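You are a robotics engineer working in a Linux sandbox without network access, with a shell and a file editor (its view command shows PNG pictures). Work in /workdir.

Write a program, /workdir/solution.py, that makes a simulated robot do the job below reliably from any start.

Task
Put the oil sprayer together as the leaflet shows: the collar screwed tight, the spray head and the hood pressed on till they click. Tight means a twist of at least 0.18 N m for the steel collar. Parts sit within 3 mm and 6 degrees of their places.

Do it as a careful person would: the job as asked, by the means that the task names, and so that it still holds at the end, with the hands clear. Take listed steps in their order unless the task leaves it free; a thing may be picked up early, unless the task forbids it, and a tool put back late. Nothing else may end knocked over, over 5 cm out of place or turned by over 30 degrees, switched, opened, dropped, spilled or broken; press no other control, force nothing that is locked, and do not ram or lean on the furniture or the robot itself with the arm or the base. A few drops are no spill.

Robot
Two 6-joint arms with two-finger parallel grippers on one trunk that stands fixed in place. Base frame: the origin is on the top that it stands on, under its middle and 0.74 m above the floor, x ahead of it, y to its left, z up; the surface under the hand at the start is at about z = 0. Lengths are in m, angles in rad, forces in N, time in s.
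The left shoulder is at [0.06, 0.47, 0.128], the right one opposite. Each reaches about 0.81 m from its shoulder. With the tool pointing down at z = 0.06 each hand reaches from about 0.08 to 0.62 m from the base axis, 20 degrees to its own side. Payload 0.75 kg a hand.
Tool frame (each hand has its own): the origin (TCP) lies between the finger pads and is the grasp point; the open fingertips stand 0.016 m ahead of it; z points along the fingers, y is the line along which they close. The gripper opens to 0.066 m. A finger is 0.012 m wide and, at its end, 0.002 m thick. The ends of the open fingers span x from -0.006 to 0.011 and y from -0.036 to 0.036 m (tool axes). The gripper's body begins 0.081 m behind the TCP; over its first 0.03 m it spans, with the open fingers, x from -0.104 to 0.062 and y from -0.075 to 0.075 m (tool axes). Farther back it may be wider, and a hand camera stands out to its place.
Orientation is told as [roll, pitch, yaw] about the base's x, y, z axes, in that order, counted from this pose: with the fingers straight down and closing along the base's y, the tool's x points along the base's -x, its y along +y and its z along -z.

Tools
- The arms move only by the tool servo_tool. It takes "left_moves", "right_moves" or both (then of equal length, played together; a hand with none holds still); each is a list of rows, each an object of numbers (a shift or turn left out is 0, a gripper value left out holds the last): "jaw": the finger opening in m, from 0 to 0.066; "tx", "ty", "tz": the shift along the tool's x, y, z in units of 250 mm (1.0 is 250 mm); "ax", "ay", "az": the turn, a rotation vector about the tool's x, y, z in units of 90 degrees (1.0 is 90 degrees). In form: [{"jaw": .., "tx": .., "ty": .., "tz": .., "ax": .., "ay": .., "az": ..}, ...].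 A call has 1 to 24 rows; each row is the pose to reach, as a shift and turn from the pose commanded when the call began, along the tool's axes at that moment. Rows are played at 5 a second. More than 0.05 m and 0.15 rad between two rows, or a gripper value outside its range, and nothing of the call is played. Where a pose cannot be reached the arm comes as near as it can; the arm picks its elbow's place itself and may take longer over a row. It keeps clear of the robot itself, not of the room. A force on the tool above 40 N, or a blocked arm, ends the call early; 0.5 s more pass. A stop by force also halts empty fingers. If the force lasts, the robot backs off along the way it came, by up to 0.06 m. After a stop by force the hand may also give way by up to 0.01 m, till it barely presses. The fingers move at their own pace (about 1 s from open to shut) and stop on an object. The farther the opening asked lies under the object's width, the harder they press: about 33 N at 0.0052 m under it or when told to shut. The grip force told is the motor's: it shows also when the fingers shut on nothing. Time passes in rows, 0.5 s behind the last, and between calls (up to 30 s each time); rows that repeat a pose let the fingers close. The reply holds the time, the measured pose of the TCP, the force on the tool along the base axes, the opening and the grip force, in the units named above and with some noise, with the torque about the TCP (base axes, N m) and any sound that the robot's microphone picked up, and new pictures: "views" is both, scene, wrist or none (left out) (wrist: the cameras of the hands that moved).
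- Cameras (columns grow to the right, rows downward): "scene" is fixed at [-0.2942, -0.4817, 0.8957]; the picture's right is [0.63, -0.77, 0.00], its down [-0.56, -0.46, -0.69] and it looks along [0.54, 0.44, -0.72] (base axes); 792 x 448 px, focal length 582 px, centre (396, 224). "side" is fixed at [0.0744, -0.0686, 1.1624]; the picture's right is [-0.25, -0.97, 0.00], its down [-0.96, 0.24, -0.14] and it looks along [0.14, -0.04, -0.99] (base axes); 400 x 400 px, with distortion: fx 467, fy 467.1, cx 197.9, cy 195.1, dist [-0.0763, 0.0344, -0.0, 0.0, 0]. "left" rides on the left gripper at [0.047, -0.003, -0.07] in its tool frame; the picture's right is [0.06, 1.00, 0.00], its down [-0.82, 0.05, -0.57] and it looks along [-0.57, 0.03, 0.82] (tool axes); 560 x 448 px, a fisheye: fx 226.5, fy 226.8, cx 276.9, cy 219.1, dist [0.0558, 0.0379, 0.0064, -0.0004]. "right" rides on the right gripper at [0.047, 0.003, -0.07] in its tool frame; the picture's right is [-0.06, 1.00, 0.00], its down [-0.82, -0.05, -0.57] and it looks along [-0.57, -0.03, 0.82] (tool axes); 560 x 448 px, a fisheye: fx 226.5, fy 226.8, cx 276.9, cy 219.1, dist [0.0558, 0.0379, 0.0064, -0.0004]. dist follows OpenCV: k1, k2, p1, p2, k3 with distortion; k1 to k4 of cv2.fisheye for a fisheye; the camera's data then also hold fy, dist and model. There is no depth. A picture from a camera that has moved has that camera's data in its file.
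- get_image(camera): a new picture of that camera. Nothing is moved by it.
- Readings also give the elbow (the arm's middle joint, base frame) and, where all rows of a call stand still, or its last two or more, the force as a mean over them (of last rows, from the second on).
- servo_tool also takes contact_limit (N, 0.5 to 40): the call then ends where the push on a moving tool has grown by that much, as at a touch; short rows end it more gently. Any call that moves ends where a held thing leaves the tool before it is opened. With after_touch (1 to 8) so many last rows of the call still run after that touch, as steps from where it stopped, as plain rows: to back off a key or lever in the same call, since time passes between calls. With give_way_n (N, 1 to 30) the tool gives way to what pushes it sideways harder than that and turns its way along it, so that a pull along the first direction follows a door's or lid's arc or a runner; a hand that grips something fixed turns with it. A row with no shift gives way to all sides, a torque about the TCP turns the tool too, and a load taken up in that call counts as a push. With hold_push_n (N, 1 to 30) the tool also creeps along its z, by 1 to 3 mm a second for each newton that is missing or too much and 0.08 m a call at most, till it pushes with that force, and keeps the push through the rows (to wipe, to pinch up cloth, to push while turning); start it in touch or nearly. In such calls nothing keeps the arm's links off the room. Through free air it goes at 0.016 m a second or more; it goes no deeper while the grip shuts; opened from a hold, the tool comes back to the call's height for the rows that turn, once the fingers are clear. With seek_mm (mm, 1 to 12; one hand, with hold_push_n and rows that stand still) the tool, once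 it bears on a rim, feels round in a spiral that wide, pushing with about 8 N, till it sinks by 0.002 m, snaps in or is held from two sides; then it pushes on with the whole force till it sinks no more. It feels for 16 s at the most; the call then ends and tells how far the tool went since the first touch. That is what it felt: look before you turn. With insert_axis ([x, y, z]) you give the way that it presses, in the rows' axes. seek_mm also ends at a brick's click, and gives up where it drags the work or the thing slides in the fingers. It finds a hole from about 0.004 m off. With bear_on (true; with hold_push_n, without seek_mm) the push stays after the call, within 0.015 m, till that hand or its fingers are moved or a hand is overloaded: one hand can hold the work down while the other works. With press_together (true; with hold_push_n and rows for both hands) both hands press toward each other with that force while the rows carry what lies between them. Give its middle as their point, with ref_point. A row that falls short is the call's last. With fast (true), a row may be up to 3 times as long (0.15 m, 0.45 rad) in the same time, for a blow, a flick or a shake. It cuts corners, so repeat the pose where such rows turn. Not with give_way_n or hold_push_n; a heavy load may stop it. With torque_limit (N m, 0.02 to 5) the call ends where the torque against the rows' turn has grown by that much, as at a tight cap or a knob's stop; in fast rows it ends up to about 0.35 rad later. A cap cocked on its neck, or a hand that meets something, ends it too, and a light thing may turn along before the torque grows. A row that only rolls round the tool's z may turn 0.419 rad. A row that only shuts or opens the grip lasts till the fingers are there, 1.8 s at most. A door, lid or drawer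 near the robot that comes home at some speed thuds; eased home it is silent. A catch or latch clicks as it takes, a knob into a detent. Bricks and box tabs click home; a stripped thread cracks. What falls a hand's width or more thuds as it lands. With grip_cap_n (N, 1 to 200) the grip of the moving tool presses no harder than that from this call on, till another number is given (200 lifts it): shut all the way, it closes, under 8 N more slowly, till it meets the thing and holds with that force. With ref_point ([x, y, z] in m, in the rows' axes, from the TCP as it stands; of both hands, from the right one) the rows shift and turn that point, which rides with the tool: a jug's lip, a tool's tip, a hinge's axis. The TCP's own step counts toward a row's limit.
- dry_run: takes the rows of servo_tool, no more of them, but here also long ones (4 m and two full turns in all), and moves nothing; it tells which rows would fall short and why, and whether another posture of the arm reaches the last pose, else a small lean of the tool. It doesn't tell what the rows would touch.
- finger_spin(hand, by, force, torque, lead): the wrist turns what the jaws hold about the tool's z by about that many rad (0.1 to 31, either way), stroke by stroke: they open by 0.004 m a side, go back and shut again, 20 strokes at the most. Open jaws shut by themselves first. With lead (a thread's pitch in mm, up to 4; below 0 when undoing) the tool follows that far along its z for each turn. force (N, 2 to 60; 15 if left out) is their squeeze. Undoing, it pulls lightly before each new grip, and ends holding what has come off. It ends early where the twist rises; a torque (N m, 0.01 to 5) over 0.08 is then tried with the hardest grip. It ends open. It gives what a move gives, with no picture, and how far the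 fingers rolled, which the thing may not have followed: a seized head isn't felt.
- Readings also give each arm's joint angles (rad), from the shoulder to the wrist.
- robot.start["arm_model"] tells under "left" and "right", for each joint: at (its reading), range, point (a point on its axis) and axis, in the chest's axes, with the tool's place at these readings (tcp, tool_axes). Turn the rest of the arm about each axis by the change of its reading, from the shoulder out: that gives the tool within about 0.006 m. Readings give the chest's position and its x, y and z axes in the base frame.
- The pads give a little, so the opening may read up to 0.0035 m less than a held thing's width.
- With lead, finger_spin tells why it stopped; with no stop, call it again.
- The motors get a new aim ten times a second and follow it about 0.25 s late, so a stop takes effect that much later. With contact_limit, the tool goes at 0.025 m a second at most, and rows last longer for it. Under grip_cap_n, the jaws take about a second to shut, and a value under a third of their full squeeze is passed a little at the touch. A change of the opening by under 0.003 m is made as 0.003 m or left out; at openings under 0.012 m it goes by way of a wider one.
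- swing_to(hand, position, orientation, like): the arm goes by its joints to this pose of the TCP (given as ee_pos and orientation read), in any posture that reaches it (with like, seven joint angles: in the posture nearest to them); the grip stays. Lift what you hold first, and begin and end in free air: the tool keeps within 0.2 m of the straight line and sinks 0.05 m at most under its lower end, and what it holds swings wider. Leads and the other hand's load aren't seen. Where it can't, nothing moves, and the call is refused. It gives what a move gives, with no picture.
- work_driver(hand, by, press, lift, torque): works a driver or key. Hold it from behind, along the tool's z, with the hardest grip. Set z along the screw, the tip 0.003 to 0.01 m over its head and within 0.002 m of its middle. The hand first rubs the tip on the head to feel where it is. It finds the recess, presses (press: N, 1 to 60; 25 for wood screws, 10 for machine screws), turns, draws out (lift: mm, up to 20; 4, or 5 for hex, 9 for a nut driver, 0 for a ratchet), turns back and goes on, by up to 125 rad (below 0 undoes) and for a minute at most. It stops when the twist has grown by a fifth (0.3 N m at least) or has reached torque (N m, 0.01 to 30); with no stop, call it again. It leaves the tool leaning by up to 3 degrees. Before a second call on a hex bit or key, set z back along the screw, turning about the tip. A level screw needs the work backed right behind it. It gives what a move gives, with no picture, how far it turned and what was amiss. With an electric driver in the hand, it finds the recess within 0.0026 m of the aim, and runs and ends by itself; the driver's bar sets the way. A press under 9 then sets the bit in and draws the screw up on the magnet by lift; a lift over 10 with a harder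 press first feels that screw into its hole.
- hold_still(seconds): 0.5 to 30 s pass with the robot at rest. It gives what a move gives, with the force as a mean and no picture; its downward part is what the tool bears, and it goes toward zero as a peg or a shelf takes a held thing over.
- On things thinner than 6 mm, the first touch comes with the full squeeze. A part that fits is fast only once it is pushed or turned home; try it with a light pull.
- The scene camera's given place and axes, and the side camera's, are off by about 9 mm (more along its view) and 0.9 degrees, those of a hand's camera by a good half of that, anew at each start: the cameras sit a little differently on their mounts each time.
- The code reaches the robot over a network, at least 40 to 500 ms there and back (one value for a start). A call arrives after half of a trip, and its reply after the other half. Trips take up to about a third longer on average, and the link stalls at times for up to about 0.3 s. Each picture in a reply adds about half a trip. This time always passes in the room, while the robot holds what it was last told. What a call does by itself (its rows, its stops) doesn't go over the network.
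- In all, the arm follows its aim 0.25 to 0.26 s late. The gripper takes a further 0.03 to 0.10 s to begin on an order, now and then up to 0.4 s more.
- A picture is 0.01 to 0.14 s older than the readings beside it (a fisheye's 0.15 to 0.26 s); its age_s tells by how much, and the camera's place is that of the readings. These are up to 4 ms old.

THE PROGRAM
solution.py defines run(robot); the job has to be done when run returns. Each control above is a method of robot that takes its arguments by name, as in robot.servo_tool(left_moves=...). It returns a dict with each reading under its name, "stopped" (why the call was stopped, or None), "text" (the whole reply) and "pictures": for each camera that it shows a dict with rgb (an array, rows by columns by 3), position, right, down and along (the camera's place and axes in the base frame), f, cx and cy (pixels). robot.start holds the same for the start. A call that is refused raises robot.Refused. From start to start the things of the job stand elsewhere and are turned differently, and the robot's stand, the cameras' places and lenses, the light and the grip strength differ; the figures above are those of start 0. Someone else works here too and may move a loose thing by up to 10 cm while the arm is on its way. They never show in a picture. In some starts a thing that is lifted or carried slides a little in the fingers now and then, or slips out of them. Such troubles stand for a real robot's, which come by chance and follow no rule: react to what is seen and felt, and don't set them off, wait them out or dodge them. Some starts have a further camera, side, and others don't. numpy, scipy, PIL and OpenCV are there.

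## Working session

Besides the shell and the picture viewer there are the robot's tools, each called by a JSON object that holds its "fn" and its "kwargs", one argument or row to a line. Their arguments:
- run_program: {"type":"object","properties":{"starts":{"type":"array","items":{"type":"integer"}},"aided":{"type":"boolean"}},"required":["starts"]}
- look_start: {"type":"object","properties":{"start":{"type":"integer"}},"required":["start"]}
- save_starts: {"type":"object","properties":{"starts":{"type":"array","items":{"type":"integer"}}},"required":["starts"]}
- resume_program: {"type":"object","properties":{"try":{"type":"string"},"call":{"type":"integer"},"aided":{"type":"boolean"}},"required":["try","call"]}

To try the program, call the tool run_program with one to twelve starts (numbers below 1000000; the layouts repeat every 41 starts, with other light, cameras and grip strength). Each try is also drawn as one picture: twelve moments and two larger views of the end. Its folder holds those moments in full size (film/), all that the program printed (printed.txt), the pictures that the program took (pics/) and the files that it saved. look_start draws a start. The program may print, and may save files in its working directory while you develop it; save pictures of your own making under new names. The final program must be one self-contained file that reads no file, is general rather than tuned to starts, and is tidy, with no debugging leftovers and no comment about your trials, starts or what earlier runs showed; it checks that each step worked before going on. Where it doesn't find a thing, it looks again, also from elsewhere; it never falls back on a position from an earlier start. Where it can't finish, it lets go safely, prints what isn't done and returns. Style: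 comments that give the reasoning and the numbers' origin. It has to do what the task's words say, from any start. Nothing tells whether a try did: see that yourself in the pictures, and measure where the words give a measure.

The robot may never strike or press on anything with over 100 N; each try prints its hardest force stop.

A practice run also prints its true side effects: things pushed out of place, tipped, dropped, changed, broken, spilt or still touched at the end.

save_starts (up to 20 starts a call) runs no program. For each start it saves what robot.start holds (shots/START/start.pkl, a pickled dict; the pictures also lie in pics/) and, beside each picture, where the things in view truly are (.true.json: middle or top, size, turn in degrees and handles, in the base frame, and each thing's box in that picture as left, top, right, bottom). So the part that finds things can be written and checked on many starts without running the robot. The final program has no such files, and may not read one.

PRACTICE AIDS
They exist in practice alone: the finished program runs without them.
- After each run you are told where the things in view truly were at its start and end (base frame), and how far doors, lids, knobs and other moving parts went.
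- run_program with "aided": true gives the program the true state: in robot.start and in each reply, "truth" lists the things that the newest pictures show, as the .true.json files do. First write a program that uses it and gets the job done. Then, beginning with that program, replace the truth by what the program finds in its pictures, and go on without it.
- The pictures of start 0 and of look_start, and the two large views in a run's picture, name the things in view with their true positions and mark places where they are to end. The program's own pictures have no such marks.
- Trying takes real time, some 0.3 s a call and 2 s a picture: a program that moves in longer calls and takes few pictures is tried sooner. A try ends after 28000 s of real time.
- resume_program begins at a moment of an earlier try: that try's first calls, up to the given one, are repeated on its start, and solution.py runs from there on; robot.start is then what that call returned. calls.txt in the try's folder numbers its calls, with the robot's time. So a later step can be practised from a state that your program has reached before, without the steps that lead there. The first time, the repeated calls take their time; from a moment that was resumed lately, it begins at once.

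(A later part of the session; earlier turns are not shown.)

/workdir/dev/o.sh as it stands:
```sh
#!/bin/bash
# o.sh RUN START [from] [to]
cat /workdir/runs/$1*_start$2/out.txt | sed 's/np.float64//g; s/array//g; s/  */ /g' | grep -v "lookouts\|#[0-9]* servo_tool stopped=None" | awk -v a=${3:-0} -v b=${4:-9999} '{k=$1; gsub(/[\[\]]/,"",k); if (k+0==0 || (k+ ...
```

{"fn": "run_program", "kwargs": {
  "starts": [122,123,124,125,126,127,128,129]
}}

```text
start 122: the program ran to its end; ended at 827 s after 355 calls; force stops 0; side effects: none; picture: runs/027_start122/film.png
truly, at the start (base frame, m): glass sprayer bottle middle [0.323, -0.247, 0.068], turned 94.0 degrees; steel filter tube middle [0.41, -0.186, 0.059], turned 156.0 degrees; white spray pump middle [0.362, 0.203, 0.023], turned -180.0 degrees; steel collar middle [0.404, 0.042, 0.027], turned 161.0 degrees; green spray head middle [0.23, 0.073, 0.022], turned -153.0 degrees; pale green hood middle [0.321, -0.114, 0.032], turned -152.0 degrees; drying block middle [0.299, 0.16, 0.032], turned -89.0 degrees; small maple board middle [0.303, -0.005, 0.006], turned -89.0 degrees; oil sprayer leaflet middle [0.567, 0.042, 0.133], turned -89.0 degrees
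truly, at the end (base frame, m): glass sprayer bottle middle [0.206, -0.02, 0.068], turned 95.0 degrees; steel filter tube middle [0.207, -0.021, 0.079], turned 125.0 degrees; white spray pump middle [0.207, -0.02, 0.098], turned -59.0 degrees; steel collar middle [0.206, -0.02, 0.125], turned 0.0 degrees; green spray head middle [0.207, -0.02, 0.157], turned -126.0 degrees; pale green hood middle [0.206, -0.02, 0.152], turned -123.0 degrees; drying block middle [0.299, 0.16, 0.032], turned -89.0 degrees
Trouble: the spray head is not between the fingers.
The oil sprayer is put together.

start 123: the program ran to its end; ended at 683 s after 258 calls; force stops 0; side effects: none; picture: runs/027_start123/film.png
truly, at the start (base frame, m): glass sprayer bottle middle [0.216, -0.158, 0.068], turned 66.0 degrees; steel filter tube middle [0.287, 0.172, 0.059], turned 145.0 degrees; white spray pump middle [0.287, -0.007, 0.023], turned 102.0 degrees; steel collar middle [0.342, 0.096, 0.027], turned 8.0 degrees; green spray head middle [0.154, -0.223, 0.022], turned 167.0 degrees; pale green hood middle [0.3, -0.129, 0.032], turned 102.0 degrees; drying block middle [0.243, 0.131, 0.032], turned -89.0 degrees
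truly, at the end (base frame, m): glass sprayer bottle middle [0.197, 0.012, 0.068], turned 96.0 degrees; steel filter tube middle [0.197, 0.012, 0.079], turned 79.0 degrees; white spray pump middle [0.197, 0.012, 0.098], turned 153.0 degrees; steel collar middle [0.197, 0.012, 0.125], turned 104.0 degrees; green spray head middle [0.197, 0.012, 0.157], turned 153.0 degrees; pale green hood middle [0.197, 0.012, 0.152], turned 117.0 degrees; drying block middle [0.243, 0.131, 0.032], turned -89.0 degrees
The oil sprayer is put together.

start 124: the program ran to its end; ended at 875 s after 324 calls; force stops 0; side effects: none; picture: runs/027_start124/film.png
truly, at the start (base frame, m): glass sprayer bottle middle [0.432, 0.242, 0.068], turned 58.0 degrees; steel filter tube middle [0.353, 0.064, 0.059], turned 163.0 degrees; white spray pump middle [0.446, -0.029, 0.023], turned 44.0 degrees; steel collar middle [0.436, -0.146, 0.027], turned -44.0 degrees; green spray head middle [0.229, -0.204, 0.022], turned -118.0 degrees; pale green hood middle [0.426, 0.092, 0.032], turned 34.0 degrees; drying block middle [0.346, 0.16, 0.032], turned -92.0 degrees; small maple board middle [0.342, -0.005, 0.006], turned -92.0 degrees; oil sprayer leaflet middle [0.618, 0.034, 0.133], turned -90.0 degrees
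truly, at the end (base frame, m): glass sprayer bottle middle [0.248, -0.002, 0.068], turned -78.0 degrees; steel filter tube middle [0.248, -0.002, 0.079], turned 148.0 degrees; steel collar middle [0.248, -0.002, 0.125], turned -24.0 degrees; green spray head middle [0.248, -0.002, 0.157], turned -89.0 degrees; pale green hood middle [0.248, -0.002, 0.152], turned -27.0 degrees; drying block middle [0.346, 0.16, 0.032], turned -92.0 degrees
Trouble: the collar is not where it was.
The oil sprayer is put together.

start 125: the program ran to its end; ended at 876 s after 350 calls; force stops 1, the hardest at 40 N; side effects: none; picture: runs/027_start125/film.png
truly, at the start (base frame, m): glass sprayer bottle middle [0.318, 0.0, 0.068], turned -90.0 degrees; steel filter tube middle [0.331, -0.153, 0.059], turned 97.0 degrees; white spray pump middle [0.42, 0.209, 0.023], turned 171.0 degrees; steel collar middle [0.465, -0.032, 0.027], turned -123.0 degrees; green spray head middle [0.199, -0.107, 0.01], turned 160.0 degrees; pale green hood middle [0.44, -0.197, 0.032], turned 150.0 degrees; drying block middle [0.358, 0.165, 0.032], turned -90.0 degrees; small maple board middle [0.358, 0.0, 0.006], turned -90.0 degrees; oil sprayer leaflet middle [0.613, 0.0, 0.133], turned -90.0 degrees
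truly, at the end (base frame, m): glass sprayer bottle middle [0.259, -0.034, 0.068], turned -105.0 degrees; steel filter tube middle [0.266, -0.183, 0.027], turned 9.0 degrees; white spray pump middle [0.259, -0.034, 0.096], turned -18.0 degrees; steel collar middle [0.259, -0.034, 0.123], turned 53.0 degrees; green spray head middle [0.259, -0.034, 0.155], turned -3.0 degrees; pale green hood middle [0.259, -0.034, 0.15], turned 149.0 degrees; drying block middle [0.358, 0.165, 0.032], turned -90.0 degrees
Trouble: the right arm was stopped in row 9 (right hand): the force on the tool passed its limit at 40 N (the readings are from after the stop).
The oil sprayer is put together.

start 126: the program ran to its end; ended at 1334 s after 453 calls; force stops 0; side effects: none; picture: runs/027_start126/film.png
truly, at the start (base frame, m): glass sprayer bottle middle [0.213, 0.005, 0.068], turned -23.0 degrees; steel filter tube middle [0.317, 0.032, 0.059], turned 179.0 degrees; white spray pump middle [0.303, 0.241, 0.023], turned 0.0 degrees; steel collar middle [0.365, 0.123, 0.027], turned -72.0 degrees; green spray head middle [0.174, -0.137, 0.022], turned -23.0 degrees; pale green hood middle [0.262, -0.172, 0.032], turned -154.0 degrees; drying block middle [0.251, 0.218, 0.032], turned -92.0 degrees; oil sprayer leaflet middle [0.524, 0.166, 0.133], turned -92.0 degrees; small maple board middle [0.246, 0.053, 0.006], turned -92.0 degrees
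truly, at the end (base frame, m): glass sprayer bottle middle [0.213, 0.005, 0.068], turned -23.0 degrees; steel filter tube middle [0.213, 0.005, 0.079], turned -89.0 degrees; white spray pump middle [0.303, 0.241, 0.023], turned 0.0 degrees; steel collar middle [0.365, 0.123, 0.027], turned -72.0 degrees; green spray head middle [0.174, -0.137, 0.022], turned -23.0 degrees; pale green hood middle [0.262, -0.172, 0.032], turned -154.0 degrees; drying block middle [0.251, 0.218, 0.032], turned -92.0 degrees; oil sprayer leaflet middle [0.524, 0.166, 0.133], turned -92.0 degrees; small maple board middle [0.246, 0.053, 0.006], turned -92.0 degrees
Trouble: the pump cannot be taken where it is.
Trouble: the pump cannot be taken where it is.
Trouble: the pump cannot be taken where it is.
Trouble: the pump cannot be taken where it is.
Trouble: the pump cannot be taken where it is.
Trouble: the pump cannot be taken where it is.
Trouble: the pump cannot be taken where it is.
Trouble: the pump cannot be taken where it is.
Trouble: the pump cannot be taken where it is.
Trouble: the pump cannot be taken where it is.
Not done: pump, collar, spray head, hood.

start 127: the program ran to its end; ended at 654 s after 272 calls; force stops 0; side effects: none; picture: runs/027_start127/film.png
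truly, at the start (base frame, m): glass sprayer bottle middle [0.265, -0.186, 0.068], turned 103.0 degrees; steel filter tube middle [0.355, 0.051, 0.059], turned -40.0 degrees; white spray pump middle [0.363, -0.111, 0.023], turned -94.0 degrees; steel collar middle [0.289, -0.304, 0.027], turned -58.0 degrees; green spray head middle [0.214, -0.299, 0.022], turned 93.0 degrees; pale green hood middle [0.36, -0.287, 0.032], turned -11.0 degrees
truly, at the end (base frame, m): glass sprayer bottle middle [0.206, 0.021, 0.068], turned 117.0 degrees; steel filter tube middle [0.207, 0.021, 0.079], turned -34.0 degrees; white spray pump middle [0.206, 0.021, 0.098], turned -106.0 degrees; steel collar middle [0.206, 0.021, 0.125], turned -38.0 degrees; green spray head middle [0.206, 0.021, 0.157], turned 18.0 degrees; pale green hood middle [0.206, 0.021, 0.152], turned 2.0 degrees; small maple board middle [0.302, -0.102, 0.006], turned -90.0 degrees; drying block middle [0.303, 0.063, 0.032], turned -90.0 degrees
The oil sprayer is put together.

start 128: the program ran to its end; ended at 980 s after 352 calls; force stops 0; side effects: none; picture: runs/027_start128/film.png
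truly, at the start (base frame, m): glass sprayer bottle middle [0.163, -0.06, 0.068], turned -116.0 degrees; steel filter tube middle [0.29, 0.135, 0.059], turned 130.0 degrees; white spray pump middle [0.222, 0.002, 0.024], turned 108.0 degrees; steel collar middle [0.243, -0.067, 0.027], turned 41.0 degrees; green spray head middle [0.104, 0.094, 0.022], turned -80.0 degrees; pale green hood middle [0.25, -0.222, 0.032], turned 132.0 degrees; oil sprayer leaflet middle [0.464, -0.008, 0.133], turned -90.0 degrees; drying block middle [0.208, 0.165, 0.032], turned -90.0 degrees; small maple board middle [0.208, 0.0, 0.006], turned -90.0 degrees
truly, at the end (base frame, m): glass sprayer bottle middle [0.203, 0.045, 0.068], turned -144.0 degrees; steel filter tube middle [0.203, 0.046, 0.079], turned 52.0 degrees; white spray pump middle [0.202, 0.045, 0.098], turned -43.0 degrees; steel collar middle [0.203, 0.045, 0.125], turned 43.0 degrees; green spray head middle [0.202, 0.045, 0.157], turned -100.0 degrees; pale green hood middle [0.203, 0.045, 0.152], turned 150.0 degrees; drying block middle [0.208, 0.165, 0.032], turned -90.0 degrees
Trouble: the right arm was stopped in row 4 (right hand): the held thing left the tool.
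The oil sprayer is put together.

start 129: the program ran to its end; ended at 815 s after 322 calls; force stops 0; side effects: none; picture: runs/027_start129/film.png
truly, at the start (base frame, m): glass sprayer bottle middle [0.268, 0.0, 0.068], turned -90.0 degrees; steel filter tube middle [0.299, 0.075, 0.059], turned 65.0 degrees; white spray pump middle [0.421, -0.043, 0.023], turned 28.0 degrees; steel collar middle [0.424, 0.024, 0.027], turned 63.0 degrees; green spray head middle [0.174, -0.133, 0.022], turned -116.0 degrees; pale green hood middle [0.311, -0.147, 0.032], turned 108.0 degrees; drying block middle [0.308, 0.165, 0.032], turned -90.0 degrees; small maple board middle [0.308, 0.0, 0.006], turned -90.0 degrees; oil sprayer leaflet middle [0.563, 0.0, 0.133], turned -90.0 degrees
truly, at the end (base frame, m): glass sprayer bottle middle [0.27, -0.002, 0.068], turned -89.0 degrees; steel filter tube middle [0.271, -0.002, 0.079], turned 81.0 degrees; white spray pump middle [0.27, -0.001, 0.098], turned -56.0 degrees; steel collar middle [0.27, -0.002, 0.125], turned 10.0 degrees; green spray head middle [0.27, -0.001, 0.157], turned -161.0 degrees; pale green hood middle [0.27, -0.002, 0.152], turned 175.0 degrees; drying block middle [0.308, 0.165, 0.032], turned -90.0 degrees
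Trouble: the left arm was stopped in row 14 (right hand): the held thing left the tool.
The oil sprayer is put together.
```

```bash
cd /workdir; W=150 dev/o.sh 027 125 40 175; W=170 dev/o.sh 027 126 40 140
```

```text
[48] search hood merit 0.493 ('standing', ([ 0.4342, -0.1976, 0.0332]), 0.45, dict_values([]))
[48] search spray head merit 0.722 ('standing', ([ 0.1938, -0.108 , 0.0102]), 0.53, dict_values([]))
[48] search filter tube merit 0.471 ('standing', ([ 0.325 , -0.154 , 0.0604]), 0.45, dict_values([]))
[48] search bottle merit 0.096 ('standing', ([ 0.3119, -0.001 , 0.0696]), 0.19, dict_values([0.0]))
[48] search pump merit 0.177 ('lying', ([0.4147, 0.2072, 0.0241]), 0.3, dict_values([]))
[48] search collar merit 0.174 ('standing', ([ 0.4595, -0.033 , 0.0279]), 0.24, dict_values([]))
[48] bottle [((13.0), None), ((12.8), ([0.2504, 0.0006])), ((13.2), ([0.2904, 0.0006])), ((14.4), ([0.3304, 0.0006])), ((12.8), ([ 0.2502, -0.0407]))]
[48] move bottle cost 0.6 left 0.1035 [-0.1736 0. -0.9848] to [ 0.2502 -0.0407 0.1258]
[52] down bottle q 0.16 [-0. 0.3 0.5] tilt 0.0
[54] down bottle q 0.18 [ 0. -0. -0.] tilt 0.0
[60] settle failed [ 0.0156 0.3266 -2.6323 -6.1164 -1.2148 -1.4649]
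[61] gripped left p [311.9 -0.9 129.4] gap 33.4
[68] set bottle q 0.14 [ 1.3 -2.5 0.7] tilt 0.0
[68] mount filter tube cost 1.3 right 0.087 [ 0. 0. -1.]
[73] down filter tube q 0.49 [-0.2 0.7 -0.7] tilt 0.0
[75] down filter tube q 0.50 [-0. 0. -0.] tilt 0.0
[77] gripped right p [ 325.5 -150.8 110.1] gap 30.0
[80] over bottle q 0.12 [ 0.5 0.3 -0. ] tilt 0.0
[82] sight bottle q 0.24 [-1.8 -0.5 2.7] tilt 0.0
[85] sight bottle q 0.23 [-0.8 1.1 0.8] tilt 0.0
[85] watch2 filter tube q 0.14 [ -5.9 -10.4 1.7] tilt 7.0
[88] sight bottle q 0.23 [-0.8 1. 0.4] tilt 0.0
[88] watch1 filter tube q 0.09 [ 0.5 -0.4 0.4] tilt 0.3
[88] off 1.0
[92] poised [ -0. 0.1 115.2]
[93] lower 0.104 [ 0.6 1.2 111.5] [3.7 6.8 9.3]
[95] sight bottle q 0.22 [-0.7 0.9 0.4] tilt 0.0
[96] sight bottle q 0.22 [-0.7 0.9 0.4] tilt 0.0
[99] sight bottle q 0.19 [-2.1 -0.6 2.7] tilt 0.0
[99] watch2 filter tube q 0.13 [ 0.5 -0.1 -1.5] tilt 0.4
[104] settle failed [-0.0348 -2.4951 0.0276 3.9471 -3.3827 1.62 ]
[106] sight bottle q 0.20 [-1.8 -0.5 2.7] tilt 0.0
[106] watch1 filter tube q 0.20 [-0.3 -0.2 0.4] tilt 0.1
[106] off 0.3
[106] poised [ -0. 0.3 116.3]
[107] lower 0.104 [ 1.7 -0.2 110.4] [ 0.7 -0.4 3.3]
[109] sight bottle q 0.23 [-1.5 -0.4 2.8] tilt 0.0
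[110] sight bottle q 0.22 [-1.8 -0.5 2.6] tilt 0.0
[113] sight bottle q 0.26 [-0.7 1. 0.7] tilt 0.0
[113] watch2 filter tube q 0.16 [-1.9 3.1 -0.7] tilt 1.0
[117] sight bottle q 0.26 [-0.6 0.8 0.8] tilt 0.0
[117] watch1 filter tube q 0.10 [ 0.6 -0.5 -1.4] tilt 0.1
[117] off 0.6
[117] poised [ 0.4 -0.4 115.8]
[118] lower 0.104 [ 1.4 0.1 108.1] [-3.3 -7.9 -5.2]
[119] #119 servo_tool stopped=stopped in row 9 (right hand): the force on the tool passed its limit at 40 N (the readings are from after the stop); th
[119] TROUBLE the right arm was stopped in row 9 (right hand): the force on the tool passed its limit at 40 N (the readings are from after the stop)
[166] search hood merit 0.519 ('standing', ([ 0.4344, -0.1973, 0.033 ]), 0.47, dict_values([]))
[166] search spray head merit 0.678 ('standing', ([ 0.194 , -0.1079, 0.0103]), 0.52, dict_values([]))
[166] search filter tube merit 0.129 ('lying', ([ 0.2598, -0.1835, 0.0268]), 0.19, dict_values([]))
[166] search bottle merit 0.068 ('standing', ([ 0.2513, -0.0416, 0.0694]), 0.12, dict_values([0.0, 0.02]))
[166] search pump merit 0.152 ('lying', ([0.4151, 0.2076, 0.0241]), 0.27, dict_values([]))
[166] search collar merit 0.152 ('standing', ([ 0.4598, -0.0327, 0.0279]), 0.23, dict_values([]))
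[166] on bottle filter tube 0.02 False
[166] bottle [((10.9), None), ((14.3), ([0.2513, 0.0022])), ((14.6), ([0.2913, 0.0022])), ((15.8), ([0.3304, 0.0006])), ((14.3), ([ 0.2513, -0.0378]))
[166] mount pump cost 3.6 left 0.099 [-0.6428 0. -0.766 ]
[170] down pump q 0.44 [-3.4 0.4 -0.6] tilt 1.0
[172] down pump q 0.41 [-0. 0.1 -0.6] tilt 0.3
[174] gripped left p [414.7 255.7 36.5] gap 14.4
[48] search hood merit 0.564 ('standing', ([ 0.2588, -0.1718, 0.0325]), 0.51, dict_values([]))
[48] search spray head merit 0.657 ('standing', ([ 0.1695, -0.1362, 0.0212]), 0.5, dict_values([]))
[48] search filter tube merit 0.658 ('standing', ([0.3138, 0.0327, 0.0606]), 0.51, dict_values([]))
[48] search bottle merit 0.055 ('standing', ([0.2088, 0.006 , 0.0685]), 0.14, dict_values([0.0]))
[48] search pump merit 0.260 ('lying', ([0.2994, 0.2423, 0.0246]), 0.36, dict_values([]))
[48] search collar merit 0.182 ('standing', ([0.3616, 0.1234, 0.028 ]), 0.24, dict_values([]))
[48] bottle [((16.5), None), ((17.5), ([ 0.2022, -0.0187])), ((17.6), ([0.2022, 0.0213])), ((17.2), ([ 0.2422, -0.0087])), ((18.3), ([0.1618, 0.0318]))]
[48] mount filter tube cost 1.6 left 0.087 [-0.1736 0. -0.9848]
[52] down filter tube q 0.48 [-1.5 -0.7 -0.1] tilt 0.0
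[54] down filter tube q 0.48 [ 0.3 -0. 0.5] tilt 0.0
[56] gripped left p [311.7 31.9 112.4] gap 30.8
[59] over bottle q 0.12 [ 0.1 -1.2 0. ] tilt 0.0
[62] sight bottle q 0.11 [-0.3 -0.7 3.7] tilt 0.0
[65] sight bottle q 0.16 [-1.1 0.2 1.2] tilt 0.0
[65] watch2 filter tube q 0.19 [ 1.4 2.6 -4.6] tilt 1.2
[68] sight bottle q 0.16 [-1.1 0.2 1.3] tilt 0.0
[68] watch1 filter tube q 0.19 [-0.2 -0.9 2.1] tilt 0.6
[68] off 1.1
[70] poised [ -0.2 0.5 116.7]
[71] lower 0.104 [ 0.3 0.2 102.1] [ 1.3 -3.1 -0.7]
[72] lower 0.035 [ 0.3 -0.1 35.8] [ 1. -3.2 -0.6]
[75] sight bottle q 0.15 [-1.5 0.3 1.8] tilt 0.0
[75] TROUBLE the pump cannot be taken where it is
[121] search hood merit 0.575 ('standing', ([ 0.2589, -0.1719, 0.0325]), 0.53, dict_values([]))
[121] search spray head merit 0.645 ('standing', ([ 0.1698, -0.1364, 0.0216]), 0.5, dict_values([]))
[121] search bottle merit 0.197 ('standing', ([0.2091, 0.0062, 0.0702]), 0.23, dict_values([0.0, 0.02]))
[121] search pump merit 0.273 ('lying', ([0.2996, 0.242 , 0.0243]), 0.36, dict_values([]))
[121] search collar merit 0.175 ('standing', ([0.3614, 0.1233, 0.028 ]), 0.22, dict_values([]))
[121] bottle [((14.8), None), ((18.2), ([0.2418, 0.0018])), ((18.7), ([0.2018, 0.0118])), ((18.6), ([0.2813, 0.0022])), ((18.5), ([ 0.2018, -0.0318]))]
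[121] TROUBLE the pump cannot be taken where it is
```

View /workdir/runs/027_start125/film.png

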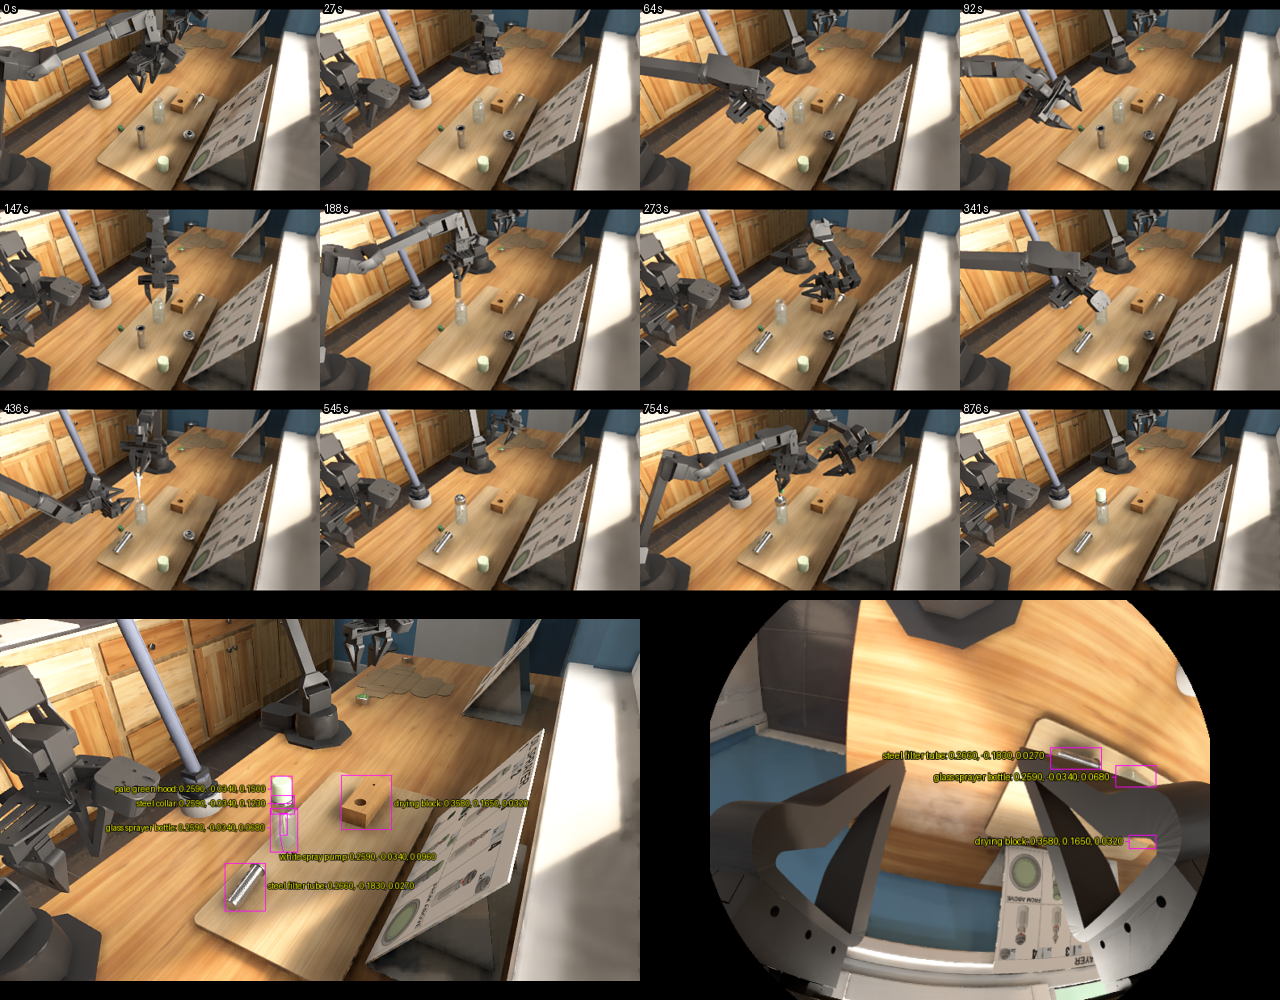

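```bash
cd /workdir && python3 dev/sum.py 027 | grep -v "cannot be taken"
```

```text
start122 min sight [0.12, 0.12, 0.12] over ['0.13'] 
   filter: w0.20/1.3 off1.9 L-9 L+6 w0.22/0.5 off0.7 L-0(18N) L+1 
   pump: w0.24/0.8 off0.3 L+0(15N) L-0 L+1 
   collar: w0.18/2.2 neck0.12[0.2,0.3,0.,] off0.5 L+2 L+0 L+2 stop@12.65 t0.1 t0.24 t0.25 t0.25 t0.21 t0.09 t0.12 t0.23 t0.3 t0.35 t0.37 t0.39 t0.44 t0.45 t0.55 
   spray: 
   ![238] TROUBLE the spray head is not between the fingers 
   spray: w0.24/0.4 off0.5 L-3 P12F@134.6 P19T@132.9 
   hood: w0.32/2.0 off0.7 sf L+0(16N) L+0 P12T@119.8
start123 min sight [0.1, 0.11, 0.12] over ['0.12'] 
   filter: w0.15/1.2 off0.4 L+1 L-0 
   pump: w0.18/0.5 off1.1 L-0 L-1 L+3 
   collar: w0.14/1.5 neck0.15[0.3,-0.2,0.,] off0.4 L+0 L-1 L+1 stop@12.74 t0.07 t0.35 t0.5 
   spray: w0.25/0.3 off0.7 L+2 P12T@135.3 
   hood: w0.26/0.8 off0.4 L-1 L+0 P12T@119.6
start124 min sight [0.12, 0.13, 0.13] over ['0.10'] 
   filter: w0.20/1.3 off0.4 L+2 L-0 
   pump: w0.21/1.7 off0.5 L-3 L+0 L+1 
   collar: 
   ![128] TROUBLE the collar is not where it was 
   collar: w0.26/2.9 neck0.16[0.,-0.,-0.] off0.9 sf L-1(21N) L-1 L+4 stop@12.62 t0.19 t0.26 t0.3 t0.39 t0.37 t0.48 
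   spray: w0.26/0.9 off0.0 L+4 L+1(18N) P12T@135.2 
   hood: sf w0.23/0.3 off0.2 L+1 L+1(17N) P12T@120.7
start125 min sight [0.1, 0.1, 0.11] over ['0.12'] sf 
   filter: w0.14/7.0 off1.0 L+8 w0.13/0.4 sf off0.3 L+6 w0.16/1.0 off0.6 L+4 
   ![119] TROUBLE the right arm was stopped in row 9 (right hand): the force on the tool passe 
   pump: w0.27/2.2 off1.1 L+0(16N) sf L-1 L+3 
   collar: w0.23/3.1 neck0.04[0.3,0.2,0.,] off0.5 L+3 L+1 L+2 stop@16.84 t0.21 t0.38 t0.47 
   spray: w0.24/0.2 off0.1 L-0(15N) P12T@135.8 
   hood: w0.29/0.7 sf off0.4 L-1 sf L-1 P12T@120.1
start126 min sight [0.11, 0.15, 0.16] over ['0.12'] 
   filter: w0.19/1.2 off1.1 L-2 L+1 
start127 min sight [0.1, 0.12, 0.13] over ['0.11'] 
   filter: w0.23/0.4 off0.5 L+2(17N) L+2 
   pump: sf w0.23/0.7 off0.5 L-0 L-1 L-0 
   collar: w0.24/2.7 neck0.08[-0.7,-0.7,0.,] off0.7 L-0 L-2 L+2 stop@12.74 t0.16 t0.19 t0.3 t0.35 t0.35 t0.44 t0.47 
   spray: w0.18/1.6 off0.0 L+4 L+0 P12T@135.7 
   hood: w0.33/0.5 sf off0.8 L-1 L+0 P12T@119.7
start128 min sight [0.13, 0.13, 0.14] over ['0.14'] 
   ![59] TROUBLE the right arm was stopped in row 4 (right hand): the held thing left the tool sf 
   filter: sf w0.19/2.2 off0.3 sf L-2 L+1 
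   pump: sf w0.25/1.1 off0.5 L+3 L+1 L-0 
   collar: w0.17/3.0 neck0.15[0.2,-0.3,0.,] off0.5 L+3(18N) L+0(19N) L+2 stop@12.66 t0.22 t0.2 t0.26 t0.08 t0.08 t0.05 t0.2 t0.21 t0.3 t0.32 t0.4 t0.34 t0.43 t0.49 
   spray: w0.23/0.8 off0.4 L+1 P12T@135.4 
   hood: w0.26/1.6 sf off1.6 L+1(26N) L+2 P12T@118.6
start129 min sight [0.13, 0.13, 0.13] over ['0.17'] 
   filter: w0.18/2.1 sf off1.3 L+1 L-1 
   pump: 
   ![99] TROUBLE the left arm was stopped in row 14 (right hand): the held thing left the tool 
   pump: w0.18/1.4 off0.4 L+0 L-1 L+3 
   collar: w0.23/2.4 neck0.14[-0.1,-0.2,0.,] off0.2 L+1(15N) L+0 L+1 stop@12.65 t0.11 t0.23 t0.31 t0.3 t0.29 t0.26 t0.21 t0.07 t0.1 t0.12 t0.2 t0.25 t0.37 t0.39 t0.46 
   spray: w0.19/1.6 off0.5 L+2 P12T@137.4 
   hood: w0.37/1.9 off0.7 sf L+2 L-2 P12T@120.6
```

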